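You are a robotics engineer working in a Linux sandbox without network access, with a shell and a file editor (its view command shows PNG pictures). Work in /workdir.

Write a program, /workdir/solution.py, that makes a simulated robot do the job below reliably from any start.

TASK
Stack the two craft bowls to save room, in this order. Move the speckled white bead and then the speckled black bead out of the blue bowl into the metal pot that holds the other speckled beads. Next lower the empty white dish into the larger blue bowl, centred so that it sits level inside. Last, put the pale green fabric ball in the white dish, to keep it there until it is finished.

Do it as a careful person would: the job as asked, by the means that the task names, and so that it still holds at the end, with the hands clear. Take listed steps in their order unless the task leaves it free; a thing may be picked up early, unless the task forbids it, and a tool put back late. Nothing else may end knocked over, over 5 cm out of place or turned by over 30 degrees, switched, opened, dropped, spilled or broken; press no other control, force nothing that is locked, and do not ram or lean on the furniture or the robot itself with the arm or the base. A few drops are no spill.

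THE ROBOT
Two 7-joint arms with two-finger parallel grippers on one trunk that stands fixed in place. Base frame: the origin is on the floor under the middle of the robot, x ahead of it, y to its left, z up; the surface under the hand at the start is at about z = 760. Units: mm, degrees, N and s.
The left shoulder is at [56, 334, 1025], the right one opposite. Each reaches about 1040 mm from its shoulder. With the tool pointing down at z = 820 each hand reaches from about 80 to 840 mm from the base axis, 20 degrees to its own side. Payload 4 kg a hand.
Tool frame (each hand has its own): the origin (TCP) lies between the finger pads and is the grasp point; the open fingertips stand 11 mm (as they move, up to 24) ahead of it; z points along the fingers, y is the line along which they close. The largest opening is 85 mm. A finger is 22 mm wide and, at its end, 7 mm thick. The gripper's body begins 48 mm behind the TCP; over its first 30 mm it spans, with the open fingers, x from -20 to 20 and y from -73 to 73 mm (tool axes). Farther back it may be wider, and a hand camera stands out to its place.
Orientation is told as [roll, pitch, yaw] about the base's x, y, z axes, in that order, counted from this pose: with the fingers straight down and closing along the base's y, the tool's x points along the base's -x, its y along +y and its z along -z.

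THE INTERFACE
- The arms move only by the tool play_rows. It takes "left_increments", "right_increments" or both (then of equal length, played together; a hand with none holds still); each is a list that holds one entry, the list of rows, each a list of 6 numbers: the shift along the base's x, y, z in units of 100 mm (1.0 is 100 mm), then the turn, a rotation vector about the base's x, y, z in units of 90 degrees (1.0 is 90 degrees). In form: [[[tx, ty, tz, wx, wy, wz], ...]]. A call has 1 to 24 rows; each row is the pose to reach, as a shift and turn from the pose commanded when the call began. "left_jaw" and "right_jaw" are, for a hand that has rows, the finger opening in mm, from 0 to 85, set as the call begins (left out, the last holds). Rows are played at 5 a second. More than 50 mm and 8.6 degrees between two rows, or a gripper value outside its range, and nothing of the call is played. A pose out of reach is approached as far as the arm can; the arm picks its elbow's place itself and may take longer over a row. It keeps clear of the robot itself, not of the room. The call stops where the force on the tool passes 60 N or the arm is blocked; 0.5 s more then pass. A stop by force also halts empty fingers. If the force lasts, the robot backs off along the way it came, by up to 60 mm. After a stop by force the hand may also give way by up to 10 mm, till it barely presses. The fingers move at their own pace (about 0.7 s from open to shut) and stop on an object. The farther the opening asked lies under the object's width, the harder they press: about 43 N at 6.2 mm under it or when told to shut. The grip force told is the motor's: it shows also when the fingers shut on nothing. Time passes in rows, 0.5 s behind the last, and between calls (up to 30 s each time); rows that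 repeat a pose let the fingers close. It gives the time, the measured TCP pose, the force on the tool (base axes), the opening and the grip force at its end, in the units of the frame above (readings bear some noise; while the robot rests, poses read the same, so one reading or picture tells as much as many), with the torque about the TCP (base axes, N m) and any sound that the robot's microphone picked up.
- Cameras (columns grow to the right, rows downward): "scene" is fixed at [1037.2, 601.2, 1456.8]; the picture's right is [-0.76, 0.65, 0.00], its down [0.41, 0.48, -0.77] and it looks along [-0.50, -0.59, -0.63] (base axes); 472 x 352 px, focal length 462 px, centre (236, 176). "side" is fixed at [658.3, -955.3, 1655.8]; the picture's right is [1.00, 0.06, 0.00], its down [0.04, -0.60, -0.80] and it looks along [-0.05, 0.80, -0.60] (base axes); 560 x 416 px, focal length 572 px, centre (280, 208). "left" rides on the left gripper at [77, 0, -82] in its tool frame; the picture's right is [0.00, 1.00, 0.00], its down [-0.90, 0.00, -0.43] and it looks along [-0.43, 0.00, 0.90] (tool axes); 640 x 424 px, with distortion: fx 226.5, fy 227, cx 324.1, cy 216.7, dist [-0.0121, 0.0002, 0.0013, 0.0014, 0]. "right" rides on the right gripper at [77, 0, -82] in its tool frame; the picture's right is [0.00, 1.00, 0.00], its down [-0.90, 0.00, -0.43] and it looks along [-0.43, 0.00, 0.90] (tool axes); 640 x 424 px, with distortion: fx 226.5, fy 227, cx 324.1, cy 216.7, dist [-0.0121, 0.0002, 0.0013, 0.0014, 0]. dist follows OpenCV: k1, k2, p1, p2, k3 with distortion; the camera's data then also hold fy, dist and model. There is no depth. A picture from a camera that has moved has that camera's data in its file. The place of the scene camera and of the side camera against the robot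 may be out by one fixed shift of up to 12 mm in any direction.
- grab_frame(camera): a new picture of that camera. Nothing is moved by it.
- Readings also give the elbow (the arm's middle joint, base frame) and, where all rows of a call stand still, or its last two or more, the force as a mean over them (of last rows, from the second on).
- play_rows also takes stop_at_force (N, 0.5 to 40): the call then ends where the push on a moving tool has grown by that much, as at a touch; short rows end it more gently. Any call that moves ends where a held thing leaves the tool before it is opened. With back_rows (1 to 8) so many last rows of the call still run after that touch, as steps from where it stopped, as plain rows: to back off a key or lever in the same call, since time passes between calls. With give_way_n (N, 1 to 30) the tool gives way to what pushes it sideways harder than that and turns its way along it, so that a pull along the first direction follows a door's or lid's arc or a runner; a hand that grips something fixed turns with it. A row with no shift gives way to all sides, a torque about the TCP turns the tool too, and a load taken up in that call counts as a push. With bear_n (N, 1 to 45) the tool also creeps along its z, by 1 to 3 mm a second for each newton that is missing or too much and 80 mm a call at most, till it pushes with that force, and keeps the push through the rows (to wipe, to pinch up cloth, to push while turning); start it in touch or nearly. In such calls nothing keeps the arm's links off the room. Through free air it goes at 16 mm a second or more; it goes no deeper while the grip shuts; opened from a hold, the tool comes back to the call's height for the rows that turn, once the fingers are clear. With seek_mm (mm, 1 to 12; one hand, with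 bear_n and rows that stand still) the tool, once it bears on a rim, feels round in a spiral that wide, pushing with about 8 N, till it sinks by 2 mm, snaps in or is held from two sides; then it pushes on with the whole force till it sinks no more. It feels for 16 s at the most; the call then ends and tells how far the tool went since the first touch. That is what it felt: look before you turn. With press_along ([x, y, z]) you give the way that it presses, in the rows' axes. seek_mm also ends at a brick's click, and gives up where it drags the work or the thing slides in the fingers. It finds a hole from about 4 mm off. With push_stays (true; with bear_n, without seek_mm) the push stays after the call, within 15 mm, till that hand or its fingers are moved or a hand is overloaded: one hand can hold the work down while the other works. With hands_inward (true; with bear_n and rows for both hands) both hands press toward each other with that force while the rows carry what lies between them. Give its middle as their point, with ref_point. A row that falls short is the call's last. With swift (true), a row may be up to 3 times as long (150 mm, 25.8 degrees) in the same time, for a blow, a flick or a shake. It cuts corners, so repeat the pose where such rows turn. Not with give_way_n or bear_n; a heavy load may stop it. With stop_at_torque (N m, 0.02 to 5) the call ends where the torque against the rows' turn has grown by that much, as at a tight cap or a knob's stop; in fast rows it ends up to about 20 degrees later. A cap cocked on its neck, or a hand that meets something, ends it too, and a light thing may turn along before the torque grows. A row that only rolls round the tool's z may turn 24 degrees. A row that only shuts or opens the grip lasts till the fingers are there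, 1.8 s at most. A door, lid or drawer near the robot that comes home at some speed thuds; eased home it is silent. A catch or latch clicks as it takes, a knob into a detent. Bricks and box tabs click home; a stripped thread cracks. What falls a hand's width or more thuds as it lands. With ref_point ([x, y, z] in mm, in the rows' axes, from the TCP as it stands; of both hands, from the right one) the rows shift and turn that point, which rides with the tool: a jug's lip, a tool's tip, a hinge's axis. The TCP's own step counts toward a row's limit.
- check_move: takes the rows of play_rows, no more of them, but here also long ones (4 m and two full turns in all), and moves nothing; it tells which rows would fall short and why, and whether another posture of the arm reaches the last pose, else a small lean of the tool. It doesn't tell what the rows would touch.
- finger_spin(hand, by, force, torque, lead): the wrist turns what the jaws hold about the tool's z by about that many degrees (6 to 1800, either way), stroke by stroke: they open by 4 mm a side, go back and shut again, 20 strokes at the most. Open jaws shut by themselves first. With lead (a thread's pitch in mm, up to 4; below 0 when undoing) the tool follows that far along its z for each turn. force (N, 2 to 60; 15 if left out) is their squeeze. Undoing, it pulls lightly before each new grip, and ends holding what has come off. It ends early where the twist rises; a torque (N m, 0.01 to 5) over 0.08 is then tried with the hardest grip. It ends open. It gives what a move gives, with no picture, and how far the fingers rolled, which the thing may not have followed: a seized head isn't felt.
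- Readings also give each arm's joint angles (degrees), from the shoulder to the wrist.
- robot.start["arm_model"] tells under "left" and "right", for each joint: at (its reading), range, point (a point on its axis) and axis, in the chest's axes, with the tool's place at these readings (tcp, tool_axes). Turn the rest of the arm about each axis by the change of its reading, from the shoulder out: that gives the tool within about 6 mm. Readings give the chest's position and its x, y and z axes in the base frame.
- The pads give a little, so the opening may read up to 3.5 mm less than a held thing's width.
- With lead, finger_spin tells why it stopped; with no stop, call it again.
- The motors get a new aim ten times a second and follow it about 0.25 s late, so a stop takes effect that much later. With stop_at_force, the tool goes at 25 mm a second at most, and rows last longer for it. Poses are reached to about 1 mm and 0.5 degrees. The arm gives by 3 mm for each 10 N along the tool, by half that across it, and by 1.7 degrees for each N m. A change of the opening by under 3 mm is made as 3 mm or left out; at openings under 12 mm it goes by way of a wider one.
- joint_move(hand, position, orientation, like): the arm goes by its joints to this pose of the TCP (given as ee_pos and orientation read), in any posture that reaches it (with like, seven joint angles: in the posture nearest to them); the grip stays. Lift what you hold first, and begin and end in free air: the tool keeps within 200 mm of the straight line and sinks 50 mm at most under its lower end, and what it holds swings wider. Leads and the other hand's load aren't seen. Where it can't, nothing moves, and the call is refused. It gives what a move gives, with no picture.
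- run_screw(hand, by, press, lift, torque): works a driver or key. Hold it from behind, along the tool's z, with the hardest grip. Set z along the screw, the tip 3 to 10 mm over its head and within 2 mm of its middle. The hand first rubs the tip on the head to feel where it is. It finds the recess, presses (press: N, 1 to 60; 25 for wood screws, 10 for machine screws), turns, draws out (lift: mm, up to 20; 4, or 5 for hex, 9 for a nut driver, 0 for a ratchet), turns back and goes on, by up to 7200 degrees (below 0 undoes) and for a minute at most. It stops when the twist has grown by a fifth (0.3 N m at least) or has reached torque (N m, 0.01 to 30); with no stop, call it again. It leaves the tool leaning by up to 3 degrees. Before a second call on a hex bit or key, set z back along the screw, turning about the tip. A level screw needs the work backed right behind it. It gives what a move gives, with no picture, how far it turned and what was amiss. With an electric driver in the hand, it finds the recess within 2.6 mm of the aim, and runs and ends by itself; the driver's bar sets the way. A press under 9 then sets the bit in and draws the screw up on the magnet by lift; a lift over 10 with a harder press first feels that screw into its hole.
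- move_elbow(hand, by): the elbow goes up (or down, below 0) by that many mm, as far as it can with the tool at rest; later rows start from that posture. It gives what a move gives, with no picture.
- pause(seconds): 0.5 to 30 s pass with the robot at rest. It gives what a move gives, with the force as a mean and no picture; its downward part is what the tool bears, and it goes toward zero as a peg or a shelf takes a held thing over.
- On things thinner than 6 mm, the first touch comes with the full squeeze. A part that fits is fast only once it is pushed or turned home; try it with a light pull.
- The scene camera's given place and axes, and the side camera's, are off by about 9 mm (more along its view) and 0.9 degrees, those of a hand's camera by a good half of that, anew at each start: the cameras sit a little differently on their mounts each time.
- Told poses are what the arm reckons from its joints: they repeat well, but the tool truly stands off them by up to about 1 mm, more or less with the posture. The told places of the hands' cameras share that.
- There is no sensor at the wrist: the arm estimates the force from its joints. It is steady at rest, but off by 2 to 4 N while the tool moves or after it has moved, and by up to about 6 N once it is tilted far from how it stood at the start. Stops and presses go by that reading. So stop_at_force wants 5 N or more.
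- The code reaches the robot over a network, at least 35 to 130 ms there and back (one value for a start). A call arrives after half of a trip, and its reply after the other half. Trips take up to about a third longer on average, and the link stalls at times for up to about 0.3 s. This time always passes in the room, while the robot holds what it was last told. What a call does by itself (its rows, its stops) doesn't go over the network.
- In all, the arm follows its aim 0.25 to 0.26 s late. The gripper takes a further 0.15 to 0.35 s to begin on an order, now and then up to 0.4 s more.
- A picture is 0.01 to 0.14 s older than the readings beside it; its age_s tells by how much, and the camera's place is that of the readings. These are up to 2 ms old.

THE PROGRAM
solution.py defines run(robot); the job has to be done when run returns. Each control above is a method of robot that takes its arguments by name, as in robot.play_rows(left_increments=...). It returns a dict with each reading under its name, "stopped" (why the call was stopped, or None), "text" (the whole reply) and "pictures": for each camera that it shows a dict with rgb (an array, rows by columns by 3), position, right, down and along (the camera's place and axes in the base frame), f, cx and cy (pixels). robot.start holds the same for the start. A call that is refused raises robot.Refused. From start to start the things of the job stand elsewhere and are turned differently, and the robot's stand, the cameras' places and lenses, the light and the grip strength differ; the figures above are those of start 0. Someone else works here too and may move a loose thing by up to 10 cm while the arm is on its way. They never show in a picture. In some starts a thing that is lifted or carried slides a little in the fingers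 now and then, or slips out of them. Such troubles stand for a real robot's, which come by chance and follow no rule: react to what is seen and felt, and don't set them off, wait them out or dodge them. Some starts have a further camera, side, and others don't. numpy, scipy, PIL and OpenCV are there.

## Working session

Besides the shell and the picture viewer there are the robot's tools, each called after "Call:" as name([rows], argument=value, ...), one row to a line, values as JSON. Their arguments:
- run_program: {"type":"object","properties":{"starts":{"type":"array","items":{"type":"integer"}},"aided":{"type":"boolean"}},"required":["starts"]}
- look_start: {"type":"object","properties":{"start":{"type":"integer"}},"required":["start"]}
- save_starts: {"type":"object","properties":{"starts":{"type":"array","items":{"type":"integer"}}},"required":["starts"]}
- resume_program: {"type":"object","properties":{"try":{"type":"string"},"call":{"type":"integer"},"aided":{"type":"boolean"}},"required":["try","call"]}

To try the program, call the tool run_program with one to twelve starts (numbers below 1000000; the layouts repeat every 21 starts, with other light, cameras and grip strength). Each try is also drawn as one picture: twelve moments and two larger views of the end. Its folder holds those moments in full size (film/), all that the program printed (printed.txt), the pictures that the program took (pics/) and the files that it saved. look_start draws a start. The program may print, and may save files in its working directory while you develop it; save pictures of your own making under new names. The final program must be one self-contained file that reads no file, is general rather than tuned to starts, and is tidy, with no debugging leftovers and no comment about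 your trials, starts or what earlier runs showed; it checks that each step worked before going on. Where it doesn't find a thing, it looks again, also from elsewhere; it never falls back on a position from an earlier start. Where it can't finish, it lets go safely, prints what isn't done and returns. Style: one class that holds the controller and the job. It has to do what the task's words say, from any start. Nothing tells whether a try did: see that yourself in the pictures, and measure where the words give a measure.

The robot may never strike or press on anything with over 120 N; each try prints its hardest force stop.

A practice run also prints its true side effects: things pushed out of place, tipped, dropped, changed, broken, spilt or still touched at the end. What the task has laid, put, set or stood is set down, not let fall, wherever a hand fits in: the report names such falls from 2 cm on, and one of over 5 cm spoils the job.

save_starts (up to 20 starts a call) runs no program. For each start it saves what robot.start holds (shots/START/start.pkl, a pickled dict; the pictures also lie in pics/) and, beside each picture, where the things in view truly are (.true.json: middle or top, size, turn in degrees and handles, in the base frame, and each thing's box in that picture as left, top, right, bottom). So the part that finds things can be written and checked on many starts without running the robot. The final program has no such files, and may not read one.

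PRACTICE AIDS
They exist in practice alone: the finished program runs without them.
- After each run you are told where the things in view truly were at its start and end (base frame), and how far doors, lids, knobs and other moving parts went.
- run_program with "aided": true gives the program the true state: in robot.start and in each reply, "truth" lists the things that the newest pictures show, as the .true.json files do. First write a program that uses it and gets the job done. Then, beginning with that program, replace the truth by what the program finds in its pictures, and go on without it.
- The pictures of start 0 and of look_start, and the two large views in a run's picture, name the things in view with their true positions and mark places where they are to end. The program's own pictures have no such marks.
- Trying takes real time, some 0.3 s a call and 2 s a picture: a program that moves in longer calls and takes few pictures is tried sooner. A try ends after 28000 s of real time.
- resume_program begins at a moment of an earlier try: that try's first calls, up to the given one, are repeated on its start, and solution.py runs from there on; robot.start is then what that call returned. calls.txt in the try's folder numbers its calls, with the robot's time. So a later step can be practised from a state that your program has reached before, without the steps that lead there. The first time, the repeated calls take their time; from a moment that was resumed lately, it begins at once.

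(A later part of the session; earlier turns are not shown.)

```bash
cd /workdir && wc -l dev/main.py dev/harness.py && sed -n 1,420p dev/main.py
```

```text
  795 dev/main.py
   65 dev/harness.py
  860 total
"""Stack the craft bowls: beads into the pot, dish into the bowl, ball into the dish.

Everything is found with the hand cameras. Each step looks where its thing is, moves it
if it is not yet in its place, and looks again; so a slip or a thing that someone has
moved only costs another round. Lengths are in mm, angles in degrees, base frame.
"""
from types import SimpleNamespace

import cv2
import numpy as np
from scipy.ndimage import gaussian_filter1d
from scipy.optimize import least_squares
from scipy.spatial.transform import Rotation


class BowlStacker:
    """The controller of both arms, their cameras, and the job."""

    TABLE = 760.0
    MAT = 766.0
    CLEAR = 845.0       # fingertips and loads travel above this height
    ROUNDS = 7          # looks and moves that one step may take
    SIDE = {"left": 1, "right": -1}
    STRETCH = (370.0, 705.0)    # easy distances between shoulder and wrist

    # Colours are bounds on log shades, with lightness counted from the picture's median.
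    # Vessels: lightness, blueness and greenness of the inner wall.
    VESSELS = {
        "bowl": SimpleNamespace(radius=61.5, height=43.0, low=(-1.2, 0.08, 0.0), high=(3, 1, 0.2)),
        "dish": SimpleNamespace(radius=49.8, height=30.5, low=(-0.1, -0.25, -0.08), high=(3, 0.25, 0.08)),
        "pot": SimpleNamespace(radius=56.7, height=60.0, low=(-5, -1, -0.5), high=(-0.4, 0.15, 0.2)),
    }
    # Spheres: lightness of the darker parts, blueness, greenness, and speckle (spread of blueness).
    SPHERES = {
        "white bead": SimpleNamespace(radius=12.5, height=25.0, squeeze=16,
                                      low=(-0.2, -0.22, -0.06, 0.05), high=(3, 0.18, 0.05, 0.2)),
        "black bead": SimpleNamespace(radius=12.5, height=25.0, squeeze=16,
                                      low=(-3, -0.3, -0.12, 0.13), high=(0.0, 0.35, 0.02, 1)),
        "ball": SimpleNamespace(radius=17.3, height=30.0, squeeze=22,
                                low=(-0.5, -0.42, 0.11, 0.0), high=(3, -0.03, 0.26, 0.1)),
    }

    def __init__(self, robot):
        self.robot = robot
        self.reading = robot.start
        self.aim = {hand: self.measured(hand) for hand in self.SIDE}
        self.mount = {hand: np.zeros(6) for hand in self.SIDE}
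        self.calibrated = set()
        self.known = {}         # where each thing was last seen or let go
        self.delivered = set()  # spheres that were last let go inside their vessel
        self.surveyed = False   # whether the vessels' places are fresh
        self.load = None

    # ---------------------------------------------------------------- geometry

    @staticmethod
    def turn(vector):
        return Rotation.from_rotvec(vector, degrees=True).as_matrix()

    @staticmethod
    def heading(angle):
        return np.array([np.cos(np.radians(angle)), np.sin(np.radians(angle)), 0.0])

    @staticmethod
    def apart(a, b):
        """Horizontal distance."""
        return np.linalg.norm(np.subtract(a, b)[..., :2], axis=-1)

    @staticmethod
    def tilt_of(normal):
        """The turn that takes the vertical into a normal."""
        return np.cross([0, 0, 1], normal) * np.degrees(1 / np.sinc(np.arccos(min(normal[2], 1)) / np.pi))

    def spokes(self, count):
        return np.array([self.heading(360 * i / count) for i in range(count)])

    @staticmethod
    def grid(centre, reach, step, heights):
        steps = np.arange(-reach, reach + step / 2, step)
        return np.stack(np.meshgrid(centre[0] + steps, centre[1] + steps, heights), -1).reshape(-1, 3)

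    def peaks(self, points, scores, spacing, count):
        """Indices of the best scores, no two of them nearer than the spacing."""
        best, left = [], np.ones(len(points), bool)
        while len(best) < count and left.any():
            best.append(np.where(left, scores, -np.inf).argmax())
            left &= self.apart(points, points[best[-1]]) > spacing
        return best

    # ----------------------------------------------------------------- the arms

    def measured(self, hand):
        told = Rotation.from_euler("xyz", self.reading[f"{hand}_orientation"], degrees=True)
        return np.array(self.reading[f"{hand}_ee_pos"]), told.as_matrix() @ np.diag([-1.0, 1, -1])

    def width(self, hand):
        return self.reading[f"{hand}_width"]

    def attitude(self, facing, lean=(0, 0)):
        """Fingers down with the camera on the side `facing`, then leant by a horizontal vector."""
        return self.turn([lean[1], -lean[0], 0]) @ self.turn([0, 0, facing]) @ np.diag([1.0, -1, -1])

    def shoulder(self, hand):
        return np.array([56.0, 334.0 * self.SIDE[hand], 1025.0])

    def stretch(self, hand, position, rotation):
        return np.linalg.norm(position - 325 * rotation[:, 2] - self.shoulder(hand))

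    def pose(self, hand, point, offset, facing=None, lean=(0, 0, 0)):
        """The pose that has a point at this offset in the tool, leant outward as far as the reach needs."""
        away = point - self.shoulder(hand)
        azimuth = np.degrees(np.arctan2(away[1], away[0]))
        for more in range(0, 56, 2):
            rotation = self.attitude(azimuth if facing is None else facing, self.heading(azimuth) * more + lean)
            position = point - rotation @ offset
            if self.stretch(hand, position, rotation) < self.STRETCH[1]:
                break
        return position, rotation

    def move(self, hand, position, rotation=None, jaw=None, step=35, rest=1, touch=None, strict=True):
        """Go straight to a pose, or with `touch` until that force is met; give the way that is left."""
        start, before = self.aim[hand]
        rotation = before if rotation is None else rotation
        shift = position - start
        twist = Rotation.from_matrix(rotation @ before.T).as_rotvec(degrees=True)
        count = int(np.clip(np.ceil(max(np.linalg.norm(shift) / step, np.linalg.norm(twist) / 8)), 1, 21))
        parts = [(i + 1) / count for i in range(count)] + [1.0] * rest
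        order = {f"{hand}_increments": [[(np.r_[shift / 100, twist / 90] * part).tolist() for part in parts]]}
        if jaw is not None:
            order[f"{hand}_jaw"] = jaw
        if touch:
            order["stop_at_force"] = touch
        self.reading = self.robot.play_rows(**order)

        reached = self.measured(hand)
        left = np.linalg.norm(reached[0] - position)
        askew = np.degrees(Rotation.from_matrix(reached[1] @ rotation.T).magnitude())
        stopped = self.reading["stopped"] or ""
        self.aim[hand] = reached if stopped or left > 3 or askew > 2 else (np.array(position), rotation)
        if self.load and self.load.hand == hand and (
                "left the tool" in stopped or self.width(hand) < self.load.least):
            self.known[self.load.kind] = reached[0] + reached[1] @ self.load.offset
            kind, self.load = self.load.kind, None
            raise RuntimeError(f"the {kind} slipped out of the fingers")
        if strict and "as much as was asked" not in stopped and (left > 6 or askew > 4):
            raise RuntimeError(f"the {hand} arm fell short ({stopped or 'no stop'})")
        return left

    def shift(self, hand, by, **options):
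        return self.move(hand, self.aim[hand][0] + by, **options)

    def set_jaw(self, hand, opening):
        self.shift(hand, 0, jaw=opening, rest=3)

    def rise(self, hand):
        """Draw the fingers back along themselves until they are above everything."""
        position, rotation = self.aim[hand]
        missing = self.CLEAR + 25 - position[2]
        if missing > 1:
            self.shift(hand, rotation[:, 2] * missing / rotation[2, 2], step=15, strict=False)

    def home(self, hand):
        return np.array([400.0, 330.0 * self.SIDE[hand], 1080.0])

    def park(self, hand):
        self.rise(hand)
        self.move(hand, self.home(hand), self.attitude(0), strict=False)

    def unfold(self, hand):
        """Bring an arm to its home with the elbow up and the wrist in the middle of its range."""
        self.reading = self.robot.joint_move(
            hand=hand, position=self.home(hand).tolist(), orientation=[0, 0, 180], like=[0, 10, 0, 85, 0, 85, 0])
        self.aim[hand] = self.measured(hand)

    # --------------------------------------------------------------- the gripper

    @staticmethod
    def tip(opening):
        """How far the fingertips stand ahead of the TCP."""
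        return np.sqrt(57.15 ** 2 - (opening / 2 - 5) ** 2) - 32.1

    def finger(self, opening):
        """Sections of a finger from the palm to its tip: z, half its breadth, its inner and outer y."""
        half, tip = opening / 2, self.tip(opening)
        return np.array([[-70, 22, 0, 73], [-48, 20, 0, 66], [tip - 45, 17, half, half + 27],
                         [tip - 36, 12, half, half + 10], [tip, 11, half, half + 7]])

    def obstacles(self, but=None):
        """Points on the things whose places are known."""
        points = [np.zeros((1, 3))]
        for kind, centre in self.known.items():
            if kind == but:
                continue
            if kind in self.SPHERES:
                points.append(centre + self.spokes(12) * self.SPHERES[kind].radius)
                continue
            vessel = self.VESSELS[kind]
            for depth in (0, 0.25, 0.5, 0.7):
                radius = vessel.radius * (1 - 0.6 * depth ** 2)
                points.append(centre + self.spokes(48) * radius - [0, 0, depth * vessel.height])
            if kind == "pot":
                points.append(centre + self.spokes(48) * 78)    # the bail may lie on any side
        return np.concatenate(points)

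    def room(self, position, rotation, opening, points):
        """The gap between the gripper at a pose and the nearest of the points; below 0 they overlap."""
        x, y, z = ((points - position) @ rotation).T
        sections = self.finger(opening)
        breadth, inner, outer = (np.interp(z, sections[:, 0], sections[:, i]) for i in (1, 2, 3))
        return np.max([abs(x) - breadth, inner - abs(y), abs(y) - outer, z - sections[-1, 0]], 0).min()

    def grip(self, hand, kind, offset, squeeze, least, most):
        """Shut the fingers on a thing and check that they have it."""
        opening = self.width(hand)
        self.set_jaw(hand, squeeze)
        if not least < self.width(hand) < most:
            self.set_jaw(hand, opening)
            raise RuntimeError(f"the fingers missed the {kind}")
        self.load = SimpleNamespace(hand=hand, kind=kind, offset=np.array(offset), least=least,
                                    origin=self.aim[hand])

    def let_go(self, gap):
        hand, load = self.load.hand, self.load
        self.known[load.kind] = self.aim[hand][0] + self.aim[hand][1] @ load.offset
        self.load = None
        self.set_jaw(hand, self.width(hand) + gap)
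        self.shift(hand, -30 * self.aim[hand][1][:, 2], step=6, strict=False)
        self.rise(hand)

    def reach_down(self, hand, position, rotation):
        """Feel the way to a grasp; a touch well short of it means that something is in the way."""
        self.move(hand, position - 55 * rotation[:, 2] / -rotation[2, 2], rotation, rest=0)
        left = self.move(hand, position, touch=8)
        if left > 8:
            raise RuntimeError("something is in the way of the fingers")
        if self.reading["stopped"]:
            self.shift(hand, [0, 0, 2])

    # --------------------------------------------------------------- the cameras

    def look(self, hand):
        """Take a picture and work out its shades, its edge directions and what the hand hides."""
        picture = self.robot.grab_frame(camera=hand)["pictures"][hand]
        rgb = picture["rgb"].astype(np.float32)
        view = SimpleNamespace(hand=hand, picture=picture, rgb=rgb, free=np.ones(rgb.shape[:2], np.float32))
        position, rotation = self.measured(hand)
        sections = self.finger(self.width(hand))
        for side in (-1, 1):
            for part in zip(sections, sections[1:]):
                corners = [[x, side * y, z] for z, half, *ys in part for x in (-half, half) for y in ys]
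                self.hide(view, position + corners @ rotation.T)
        view.log = np.log(cv2.GaussianBlur(rgb, (0, 0), 0.8) + 12)
        view.shade = view.log @ np.float32([[1 / 3, 1 / 3, 1 / 3], [-1, 0, 1], [-0.5, 1, -0.5]]).T
        view.shade[..., 0] -= np.median(view.shade[view.free > 0, 0])
        slope = cv2.Sobel(view.shade, cv2.CV_32F, 1, 0) + 1j * cv2.Sobel(view.shade, cv2.CV_32F, 0, 1)
        slope *= np.float32([1, 2, 4]) / 8      # hue counts more than lightness, which shadows change
        grain = (slope ** 2).sum(-1) / ((abs(slope) ** 2).sum(-1) + 0.06 ** 2)
        view.grain = np.dstack([grain.real, grain.imag]).astype(np.float32)
        return view

    def hide(self, view, points):
        hull = cv2.convexHull(self.project(view, points).round().astype(np.int32))
        cv2.fillConvexPoly(view.free, hull, 0)
        cv2.polylines(view.free, [hull], True, 0, 7)

    def look_at(self, hand, point, offset, facing=None, lean=(0, 0, 0)):
        jaw = None if self.load else 85
        self.move(hand, *self.pose(hand, point, offset, facing, lean), jaw=jaw, rest=2, strict=False)
        return self.look(hand)

    def camera(self, view, mount=None):
        """The camera's place and axes: those told, corrected by the shift and turn of its mount."""
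        mount = self.mount[view.hand] if mount is None else mount
        told = np.column_stack([view.picture[axis] for axis in ("right", "down", "along")])
        return view.picture["position"] + told @ mount[:3], told @ self.turn(mount[3:])

    def project(self, view, points):
        origin, axes = self.camera(view)
        picture = view.picture
        local = ((points - origin) @ axes).astype(np.float32)
        x, y = (np.clip(local[..., i] / np.maximum(local[..., 2], 1e-6), -3, 3) for i in (0, 1))
        k1, k2, p1, p2 = map(float, picture["dist"][:4])
        rr = x * x + y * y
        gain = 1 + k1 * rr + k2 * rr * rr
        return np.stack([picture["f"] * (x * gain + 2 * p1 * x * y + p2 * (rr + 2 * x * x)) + picture["cx"],
                         picture["fy"] * (y * gain + p1 * (rr + 2 * y * y) + 2 * p2 * x * y) + picture["cy"]], -1)

    @staticmethod
    def sample(image, pixels):
        flat = pixels.reshape(-1, 2).astype(np.float32)
        block = np.pad(flat, ((0, 512 - len(flat) % 512), (0, 0))).reshape(-1, 512, 2)
        values = cv2.remap(image, block, None, cv2.INTER_LINEAR).reshape(-1, *image.shape[2:])
        return values[:len(flat)].reshape(*pixels.shape[:-1], *image.shape[2:])

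    def visible(self, view, pixels):
        return self.sample(view.free, pixels) > 0.99

    def agreement(self, view, outlines):
        """How well the picture's edges run along each closed outline, from -1 to 1."""
        along = (np.roll(outlines, 1, 1) - np.roll(outlines, -1, 1)) @ np.array([1, 1j])
        grain = self.sample(view.grain, outlines) @ np.array([1, 1j])
        seen = self.visible(view, outlines)
        agree = -(grain * np.exp(-2j * np.angle(along))).real
        return (agree * seen).sum(1) / np.maximum(seen.sum(1), 0.65 * outlines.shape[1])

    # ------------------------------------------------------------ seeing vessels

    @staticmethod
    def mark(kind, colour):
        """A measure of colour that falls where one leaves the vessel over its rim."""
        if kind == "bowl":
            return colour[..., 2] - colour[..., 0]
        return colour.min(-1) if kind == "dish" else -colour[..., 2]

    def rim_guesses(self, view, kind, centres):
        """The centres round which the vessel's mark falls off in a circle of about its size."""
        radius = self.VESSELS[kind].radius
        inner, outer = (self.project(view, centres[:, None] + self.spokes(24) * r) for r in (radius - 6, radius + 7))
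        seen = self.visible(view, inner) & self.visible(view, outer)
        mark = self.mark(kind, view.log)
        falls = np.tanh((self.sample(mark, inner) - self.sample(mark, outer)) / 0.4)
        scores = (falls * seen).sum(1) / np.maximum(seen.sum(1), 16)
        return [centres[i] for i in self.peaks(centres, scores, 30, 5) if scores[i] > 0.2]

    def rim_rays(self, view, kind, centre, tilt, span):
        """Rays, in the camera's axes, to the sharpest edge on each spoke of a rim."""
        spokes = self.spokes(120) @ self.turn(tilt).T
        radii = self.VESSELS[kind].radius + np.arange(-span, span + 0.1, 0.2)
        pixels = self.project(view, centre + spokes[:, None] * radii[:, None])
        profiles = self.mark(kind, self.sample(view.rgb, pixels))
        edge = gaussian_filter1d(profiles, 3, axis=1, order=1, mode="nearest").argmin(1)
        origin, axes = self.camera(view)
        return ((centre + spokes * radii[edge, None] - origin) @ axes)[self.visible(view, pixels).all(1)]

    def rim_misses(self, view, rays, kind, centre, tilt, mount):
        origin, axes = self.camera(view, mount)
        normal, ways = self.turn(tilt)[:, 2], rays @ axes.T
        hits = origin + ways * ((centre - origin) @ normal / (ways @ normal))[:, None]
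        return np.linalg.norm(hits - centre, axis=1) - self.VESSELS[kind].radius

    def fit_rim(self, views, kind, centre, tilt=(0, 0, 0), tilts=False, mounts=False, rises=30.0):
        """Fit a rim's centre to its edges in the views; if asked, also its tilt or the camera's mount."""
        hand = views[0].hand
        state = np.r_[centre, tilt, self.mount[hand]].astype(float)
        prior = np.r_[centre, tilt, np.zeros(6)]
        spread = np.r_[30, 30, rises, [10] * 3, [6] * 3, [0.6] * 3]
        loose = np.r_[[True] * 3, tilts, tilts, False, [mounts] * 6]

        def misses(values):
            state[loose] = values
            return [self.rim_misses(view, some, kind, state[:3], state[3:6], state[6:])
                    for view, some in zip(views, rays)]

        def cost(values):
            miss = np.concatenate(misses(values)) * 6 / span
            return np.r_[np.sign(miss) * np.sqrt(np.log1p(miss ** 2)), ((state - prior) / spread)[loose]]

        for span in (16 if mounts else 10, 5, 2.5):
            rays = [self.rim_rays(view, kind, state[:3], state[3:6], span) for view in views]
            if min(map(len, rays)) < 20:
                return None
            left = misses(least_squares(cost, state[loose], max_nfev=40).x)
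            self.mount[hand] = state[6:].copy()
        return SimpleNamespace(centre=state[:3], tilt=state[3:6], seen=min(map(len, rays)) / 120,
                               match=min(np.mean(abs(miss) < 0.8) for miss in left))

    def has_colour(self, view, kind, centre, tilt):
        vessel = self.VESSELS[kind]
        wall = self.project(view, centre + self.spokes(48) @ self.turn(tilt).T * 0.9 * vessel.radius)
        seen = self.visible(view, wall)
        if seen.sum() < 12:
            return False
        shade = np.median(self.sample(view.shade, wall)[seen], 0)
        return np.all((vessel.low < shade) & (shade < vessel.high))

    def best_ring(self, views, centres, lies, cost=0):
        """Of these poses of the dish's rim, the one that the pictures bear out best, and how well."""
        rings = centres[:, None] + self.spokes(40) * 49.3 @ lies.transpose(0, 2, 1)
        scores = np.mean([self.agreement(view, self.project(view, rings)) for view in views], 0)
        best = (scores - cost).argmax()
        return centres[best], lies[best], scores[best]

    def spot_vessel(self, views, kind, around, reach):
        """The rim of this kind that lies nearest to a place, or None."""
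        level = self.TABLE + self.VESSELS[kind].height + (6 if kind == "dish" else 0)
        leeway = 11 if views[0].hand in self.calibrated else 25
        rims = []
        for guess in self.rim_guesses(views[0], kind, self.grid(around, reach, 5, [level])):
            rim = self.fit_rim(views, kind, guess, tilts=kind == "dish" and len(views) > 1)
            if (rim and rim.match > 0.62 and rim.seen > 0.38 and abs(rim.centre[2] - level) < leeway
                    and self.has_colour(views[0], kind, rim.centre, rim.tilt)):
                rims.append(rim)
        return min(rims, key=lambda rim: self.apart(rim.centre, around), default=None)

    def spot_tilted_dish(self, pair, around, reach):
        """The rim of a dish that leans on something or is perched on it, or None."""
        dice = np.random.default_rng(0)
        for guess in self.rim_guesses(pair[0], "dish", self.grid(around, reach, 5, [self.TABLE + 45]))[:3]:
            if not self.has_colour(pair[0], "dish", guess, (0, 0, 0)):
                continue
            centre, tilt = guess, np.zeros(3)
            for count, shifts, turns in ((60000, 24, 52), (12000, 8, 14), (6000, 3, 5), (3000, 1, 2)):
                centres = centre + dice.uniform(-shifts, shifts, (count, 3))
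                lies = self.turn(tilt + dice.uniform(-turns, turns, (count, 3)) * [1, 1, 0])
                centre, lie, match = self.best_ring(pair, centres, lies)
                tilt = self.tilt_of(lie[:, 2])
            if match > 0.55 and self.has_colour(pair[0], "dish", centre, tilt):
                return SimpleNamespace(centre=centre, tilt=tilt, match=match, seen=1.0)
        return None

    def holds_beads(self, view, pot):
        """Whether several round things of a bead's size lie in a pot."""
        centres = self.grid(pot, 40, 1.5, [self.TABLE + 17])
        scores = self.roundness(view, centres, self.SPHERES["white bead"].radius)
        return scores[self.peaks(centres, scores, 20, 3)].mean() > 0.35

    # ------------------------------------------------------------ seeing spheres

    def circles(self, view, centres, radii, count):
        """Pixels on circles round the centres that face the camera."""
```

```bash
cd /workdir && sed -n 420,800p dev/main.py
```

```text
        """Pixels on circles round the centres that face the camera."""
        origin, axes = self.camera(view)
        across = np.cross(centres - origin, axes[:, 1])
        plane = np.stack([across, np.cross(centres - origin, across)], 1)
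        plane /= np.linalg.norm(plane, axis=2, keepdims=True)
        offsets = np.concatenate([self.spokes(count)[:, :2] * radius for radius in radii])
        return self.project(view, centres[:, None] + offsets @ plane)

    def roundness(self, view, centres, radius):
        return self.agreement(view, self.circles(view, centres, [radius], 28))

    def relief(self, pair, centres, radius):
        """How much better two views agree on a sphere's top than on a flat print under it."""
        dome = np.concatenate([self.spokes(count) * r for count, r in ((5, 0.2), (11, 0.45), (17, 0.7))])
        dome[:, 2] = np.sqrt(1 - (dome ** 2).sum(1))
        top = centres[:, None] + dome * radius
        origin = self.camera(pair[0])[0]
        floor = origin + (top - origin) * (centres[:, None, 2:] - radius - origin[2]) / (top[..., 2:] - origin[2])

        def pattern(view, points):
            colour = self.sample(view.log, self.project(view, points))
            colour -= colour.mean(1, keepdims=True)
            return colour / np.sqrt((colour ** 2).mean((1, 2), keepdims=True) + 0.03 ** 2)

        first = pattern(pair[0], top)
        raised, flat = (((first - pattern(pair[1], points)) ** 2).mean((1, 2)) + 0.1 for points in (top, floor))
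        return np.clip(np.log(flat / raised), -1, 1) - np.maximum(raised - 0.35, 0)

    def off_colour(self, pair, kind, centres):
        """How far the colours at each centre lie outside those of the sphere."""
        sphere = self.SPHERES[kind]
        radii = sphere.radius * np.array([0.35, 0.75])
        shades = np.hstack([self.sample(view.shade, self.circles(view, centres, radii, 12)) for view in pair])
        ordered = np.sort(shades, 1)
        looks = np.column_stack([ordered[:, 10, 0], ordered[:, 24, 1:], shades[..., 1].std(1)])
        return (abs(looks - np.clip(looks, sphere.low, sphere.high)) / [1.0, 0.4, 0.15, 0.2]).sum(1)

    def sphere_scores(self, pair, kind, centres):
        radius = self.SPHERES[kind].radius
        return (np.mean([self.roundness(view, centres, radius) for view in pair], 0)
                + 0.3 * self.relief(pair, centres, radius) - self.off_colour(pair, kind, centres))

    def resting_places(self, kind, around, reach):
        """Where the sphere's centre can be: on the table or the mat, in the bowl or dish, on the pot's heap."""
        lift = self.SPHERES[kind].height - self.SPHERES[kind].radius
        places = self.grid(around, reach, 3, [self.TABLE + lift, self.MAT + lift])
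        for vessel, radius, depths in (("bowl", 36, [35.5]), ("dish", 30, [25.5]), ("pot", 39, [42.5, 36.5])):
            if vessel in self.known:
                rim = self.known[vessel]
                inside = self.grid(rim, radius, 3, rim[2] + lift - np.array(depths))
                places = np.concatenate([places[self.apart(places, rim) > self.VESSELS[vessel].radius], inside])
        return places[self.apart(places, around) < 1.5 * reach]

    def spot_sphere(self, pair, kind, centres):
        """The best sphere of this kind in two views, among these centres, or None."""
        for view in pair:
            centres = centres[self.visible(view, self.project(view, centres))]
        if kind == "black bead" and "white bead" in self.known:
            centres = centres[self.apart(centres, self.known["white bead"]) > 16]
        centres = centres[self.off_colour(pair, kind, centres) < 0.15]
        best = None
        for i in self.peaks(centres, self.sphere_scores(pair, kind, centres), 12, 5):
            near = self.grid(centres[i], 3, 1, [centres[i, 2]])
            scores = self.sphere_scores(pair, kind, near)
            if scores.max() > (best.match if best else 0.65):
                best = SimpleNamespace(centre=near[scores.argmax()], match=scores.max())
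        return best

    # ------------------------------------------------------------------- finding

    def lookouts(self, hand, kind, also):
        """Places to look at: where the thing last was, the likely ones, then the table within reach."""
        first = [self.known[name] for name in (kind, *also) if name in self.known]
        table = [np.array([x, y * self.SIDE[hand], 0]) for x in (550, 730, 900) for y in (320, 40, -200)]
        table = [place for place in table if self.apart(place, self.shoulder(hand)) < 930]
        start = first[0] if first else self.aim[hand][0]
        return first + sorted(table, key=lambda place: self.apart(place, start))

    def spot(self, pair, kind, place):
        if kind in self.SPHERES:
            return self.spot_sphere(pair, kind, self.resting_places(kind, place, 190))
        rim = self.spot_vessel(pair, kind, place, 300)
        if rim is None and kind == "dish":
            return self.spot_tilted_dish(pair, place, 200)
        if rim and kind == "pot" and self.apart(rim.centre, place) < 40 and not self.holds_beads(pair[0], rim.centre):
            return None
        return rim

    def search(self, hand, kind, also=()):
        """Look for a thing, from place to place, until it has been measured from right above; or give None."""
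        for distance in (135, 200):
            for place in self.lookouts(hand, kind, also):
                for _ in range(3):
                    place = np.r_[place[:2], self.TABLE + 30]
                    pair = [self.look_at(hand, place, (50, side, distance)) for side in (-28, 28)]
                    thing = self.spot(pair, kind, place)
                    if thing is None:
                        break
                    if self.apart(thing.centre, place) < 40:
                        self.known[kind], thing.pair = thing.centre, pair
                        return thing
                    place = thing.centre
        return None

    def find(self, hand, kind, also=()):
        thing = self.search(hand, kind, also)
        if thing is None:
            raise LookupError(f"the {kind} is nowhere to be seen")
        return thing

    def calibrate(self, hand):
        """Find how the camera sits on its mount, from views of the bowl's rim from several sides."""
        if hand in self.calibrated:
            return
        stations = [(0, 25, (-20, 0, 150)), (0, 32, (10, 0, 85)), (60, 0, (67, 30, 85)),
                    (-20, 0, (77, -50, 155)), (-85, 0, (67, 0, 85)), (0, 25, (-20, 0, 150))]
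        bowl = np.r_[self.find(hand, "bowl").centre[:2], self.TABLE + self.VESSELS["bowl"].height]
        views = [self.look_at(hand, bowl, offset, facing * self.SIDE[hand], (lean, 0, 0))
                 for facing, lean, offset in stations]
        rim = self.fit_rim(views, "bowl", bowl, mounts=True, rises=0.5)
        if rim is None or rim.match < 0.6:
            self.mount[hand] = np.zeros(6)
            raise RuntimeError("the views of the bowl do not agree")
        self.known["bowl"] = rim.centre
        self.calibrated.add(hand)

    # ----------------------------------------------------------- beads and ball

    def pick_sphere(self, hand, kind, centre):
        """Grip a sphere from the side with most room, after a last close look, and lift it."""
        sphere = self.SPHERES[kind]
        opening = 2 * sphere.radius + 17
        offset = np.array([0, 0, self.tip(sphere.squeeze) + sphere.radius - 20])
        points = self.obstacles(but=kind)
        choices = []
        for facing in range(-90, 76, 15):
            for lean in [np.zeros(3), *self.spokes(8) * 20]:
                position, rotation = self.pose(hand, centre, offset, facing * self.SIDE[hand], lean)
                slant = np.degrees(np.arccos(-rotation[2, 2]))
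                room = min(self.room(position, rotation, opening, points), 5)
                cramped = self.stretch(hand, position, rotation) < self.STRETCH[0]
                uneven = abs(rotation[2, 1])    # one fingertip lower than the other
                choices.append((room - 0.2 * slant - 8 * uneven - 0.005 * abs(facing) - 99 * cramped, rotation))
        rotation = max(choices, key=lambda choice: choice[0])[1]

        pair = []
        for side in (35, 0):
            stand = offset + [18, side, 70 / -rotation[2, 2]]
            self.move(hand, centre - rotation @ stand, rotation, jaw=opening, rest=2, strict=False)
            pair.append(self.look(hand))
        again = self.spot_sphere(pair, kind, self.grid(centre, 6, 3, [centre[2]]))
        if again is None:
            raise RuntimeError(f"the {kind} is no longer where it was")

        self.reach_down(hand, again.centre - rotation @ offset, rotation)
        self.grip(hand, kind, offset, sphere.squeeze, sphere.squeeze + 1.2, 2 * sphere.radius + 2)
        self.delivered.discard(kind)
        self.shift(hand, [0, 0, self.CLEAR + sphere.radius - centre[2]], step=15)

    def hover(self, hand, kind):
        """Carry the held sphere over a vessel until that is seen right under it; give the rim's centre."""
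        for _ in range(5):
            above = np.r_[self.known[kind][:2], self.CLEAR + self.SPHERES[self.load.kind].radius]
            self.move(hand, *self.pose(hand, above, self.load.offset), step=25, rest=2)
            rim = self.spot_vessel([self.look(hand)], kind, above, 30)
            if rim is None:
                self.find(hand, kind)
                continue
            self.known[kind] = rim.centre
            if self.apart(rim.centre, above) < 10:
                return rim.centre
        raise RuntimeError(f"the {kind} is not seen under the hand")

    def set_sphere_down(self, hand, spot):
        position = spot - self.aim[hand][1] @ self.load.offset
        self.move(hand, np.r_[position[:2], position[2] + 45], step=15, rest=0)
        if self.move(hand, position, touch=6) > 16:
            raise RuntimeError(f"the {self.load.kind} meets something too high up")
        self.delivered.add(self.load.kind)
        self.let_go(16)

    def bead_spot(self, hand, pot):
        """A place on the heap in the pot with room for the fingers, away from a bead put there before."""
        rotation = self.aim[hand][1]
        rim = pot + self.spokes(72) * self.VESSELS["pot"].radius
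        other = [self.known[kind] for kind in self.delivered]

        def merit(spot):
            room = self.room(spot - rotation @ self.load.offset, rotation, 38, rim)
            return min(room, 6) + min([28, *(self.apart(spot, bead) for bead in other)]) + 0.05 * room

        return max(pot + self.spokes(16) * 16 - [0, 0, 19], key=merit)

    def move_bead(self, kind):
        """One round for a bead; True once it lies in the pot."""
        hand = "left"
        self.calibrate(hand)
        if not self.surveyed:
            for vessel in ("dish", "pot", "bowl"):
                self.find(hand, vessel)
            self.surveyed = True
        bead = self.search(hand, kind, also=("bowl", "pot"))
        if bead is None:
            if kind in self.delivered:
                return True     # let go inside the pot, seen nowhere else: it lies deep in the heap
            raise LookupError(f"the {kind} is nowhere to be seen")
        if self.apart(bead.centre, self.known["pot"]) < 55:
            self.delivered.add(kind)
            return True
        if kind == "white bead":
            neighbour = self.spot_sphere(bead.pair, "black bead", self.resting_places(kind, bead.centre, 45))
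            if neighbour:
                self.known["black bead"] = neighbour.centre
        self.pick_sphere(hand, kind, bead.centre)
        self.set_sphere_down(hand, self.bead_spot(hand, self.hover(hand, "pot")))
        return False

    def move_ball(self):
        """One round for the ball; True once it lies in the dish."""
        hand = "right"
        self.park("left")
        self.calibrate(hand)
        ball = self.find(hand, "ball")
        if self.apart(ball.centre, self.known["dish"]) < 35:
            return True
        self.pick_sphere(hand, "ball", ball.centre)
        self.set_sphere_down(hand, self.hover(hand, "dish") - [0, 0, 9])
        return False

    # ------------------------------------------------------------------ the dish

    def pinch(self, centre, tilt, facing, way):
        """The pose that pinches the dish's sloping wall, to the left of `facing` (way 1) or to its right (-1)."""
        outward, lie = self.heading(facing + 90 * way), self.turn(tilt)
        rotation = lie @ self.attitude(facing, -22 * outward)
        return centre + lie @ outward * 48.2 + rotation[:, 2] * (12 - self.tip(3)), rotation

    def best_pinch(self, hand, centre, tilt, ways, points):
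        """The facing and way of the pinch that has most room, an easy reach and the most upright hand."""
        def merit(choice):
            position, rotation = self.pinch(centre, tilt, *choice)
            stretch = self.stretch(hand, position + [0, 0, 50], rotation)
            strain = abs(stretch - np.clip(stretch, *self.STRETCH))
            slant = np.degrees(np.arccos(-rotation[2, 2]))
            room = min(self.room(position, rotation, 18, points), 15)
            return room - strain - 0.4 * slant - 0.04 * abs(choice[0] - 20) + 2 * choice[1]

        return max(((facing, way) for facing in range(-90, 76, 10) for way in ways), key=merit)

    def pick_dish(self, hand, rim):
        """Pinch the dish's wall, after a last close look, and lift it."""
        facing, way = self.best_pinch(hand, rim.centre, rim.tilt, (1, -1), self.obstacles(but="dish"))
        position, rotation = self.pinch(rim.centre, rim.tilt, facing, way)
        self.move(hand, rim.centre - rotation @ [45, -15 * way, 105], rotation, jaw=18, rest=2, strict=False)
        near = self.grid(rim.centre, 3, 1, rim.centre[2] + np.arange(-3, 4))
        if self.best_ring([self.look(hand)], near, self.turn([rim.tilt] * len(near)))[2] < 0.45:
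            raise RuntimeError("the dish is no longer where it was")

        self.reach_down(hand, position, rotation)
        self.grip(hand, "dish", (rim.centre - position) @ rotation, 0, 1.5, 12)
        self.load.way, self.load.lie = way, rotation.T @ self.turn(rim.tilt)
        self.load.gripped = self.load.offset, self.load.lie
        self.shift(hand, [0, 0, 12], step=10, rest=0)
        self.shift(hand, [0, 0, max(self.CLEAR + 14 - rim.centre[2], 30)], step=15, rest=2)

    def look_past_dish(self, hand):
        """Measure how far the dish has swung or slid in the fingers; give the view, with the dish hidden."""
        view = self.look(hand)
        position, rotation = self.aim[hand]
        offset, lie = self.load.gripped
        changes = np.mgrid[-14:15:2, -30:31:2, -4:10].reshape(3, -1).T     # two swings and a slide
        swings, pads = self.turn(changes * [1, 1, 0]), np.array([0, 0, self.tip(3) - 6])
        offsets = pads + swings @ (offset - pads) + changes * [0, 0, 1]
        centre, lie, match = self.best_ring(
            [view], position + offsets @ rotation.T, rotation @ swings @ lie, abs(changes) @ [0.006, 0.004, 0.012])
        if match < 0.33:
            raise RuntimeError("the dish does not hang as it was gripped")
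        self.load.offset, self.load.lie = (centre - position) @ rotation, rotation.T @ lie
        body = np.concatenate([self.spokes(24) * radius - [0, 0, depth] for radius, depth in ((51, 0), (46, 16), (36, 30))])
        self.hide(view, centre + body @ lie.T)
        return view

    def carry_dish(self, hand, centre, facing, **options):
        """Bring the held dish's rim, level, to this centre."""
        rotation = self.attitude(facing, -22 * self.heading(facing + 90 * self.load.way))
        rotation = self.turn(-self.tilt_of(rotation @ self.load.lie[:, 2])) @ rotation
        return self.move(hand, centre - rotation @ self.load.offset, rotation, **options)

    def lower_dish(self, hand):
        """Carry the dish over the bowl, make sure that the bowl is under it, and set it down inside."""
        self.known.pop("dish")
        self.look_past_dish(hand)
        for back in (0, 110, 0, 210, 0, 0):
            bowl = self.known["bowl"]
            facing = self.best_pinch(hand, bowl, np.zeros(3), [self.load.way], self.obstacles(but="bowl"))[0]
            above = np.r_[bowl[:2], self.CLEAR + 26]
            self.carry_dish(hand, above - back * self.heading(facing), facing, step=20, rest=2, strict=not back)
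            view = self.look_past_dish(hand)
            rim = None if back else self.fit_rim([view], "bowl", bowl, rises=0.3)
            if rim and rim.match > 0.6 and self.apart(rim.centre, bowl) < 5:
                break
            rim = self.spot_vessel([view], "bowl", bowl, 170)
            if rim:
                self.known["bowl"] = rim.centre
        else:
            raise RuntimeError("the bowl is not seen under the dish")
        seat = bowl - 3 * self.heading(facing + 90 * self.load.way) + [0, 0, 2]     # leaves room for the outer finger
        self.carry_dish(hand, seat + [0, 0, 38], facing, step=15)
        if self.carry_dish(hand, seat, facing, touch=6) > 14:
            raise RuntimeError("the dish meets something too high up")
        self.let_go(3.5)

    def move_dish(self):
        """One round for the dish; True once it sits centred, level and deep in the bowl."""
        hand = "left"
        bowl = self.find(hand, "bowl")
        dish = self.find(hand, "dish", also=("bowl",))
        if (self.apart(dish.centre, bowl.centre) < 5 and np.linalg.norm(dish.tilt) < 4
                and dish.centre[2] < bowl.centre[2]):
            return True
        self.pick_dish(hand, dish)
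        self.lower_dish(hand)
        return False

    # ------------------------------------------------------------------- the job

    def recover(self):
        """Set down what is held where it was taken from, and draw the hands up."""
        self.surveyed = False
        if self.load:
            hand, (position, rotation) = self.load.hand, self.load.origin
            try:
                self.shift(hand, [0, 0, max(position[2] + 80 - self.aim[hand][0][2], 0)], strict=False)
                self.move(hand, position + [0, 0, 80], rotation, step=20, strict=False)
                self.move(hand, position, touch=6, strict=False)
                self.let_go(14)
            except RuntimeError as trouble:
                print(f"While setting down: {trouble}.")
        for hand in self.SIDE:
            self.rise(hand)

    def achieve(self, step):
        """Repeat the rounds of a step until one of them finds it done."""
        for _ in range(self.ROUNDS):
            try:
                if step():
                    return True
            except (RuntimeError, self.robot.Refused) as trouble:
                print(f"Trying again: {trouble}.")
                self.recover()
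            except LookupError as trouble:
                print(f"Giving up: {trouble}.")
                self.recover()
                break
        return False

    def make_ready(self):
        self.unfold("right")
        self.unfold("left")
        return True

    def run(self):
        steps = [("bringing the arms into place", self.make_ready),
                 ("the white bead into the pot", lambda: self.move_bead("white bead")),
                 ("the black bead into the pot", lambda: self.move_bead("black bead")),
                 ("the dish into the bowl", self.move_dish),
                 ("the ball into the dish", self.move_ball)]
        while steps and self.achieve(steps[0][1]):
            steps.pop(0)
        for hand in self.SIDE:
            self.park(hand)
        print("Not done: " + "; ".join(name for name, _ in steps) + "." if steps else "The job is done.")


def run(robot):
    BowlStacker(robot).run()
```

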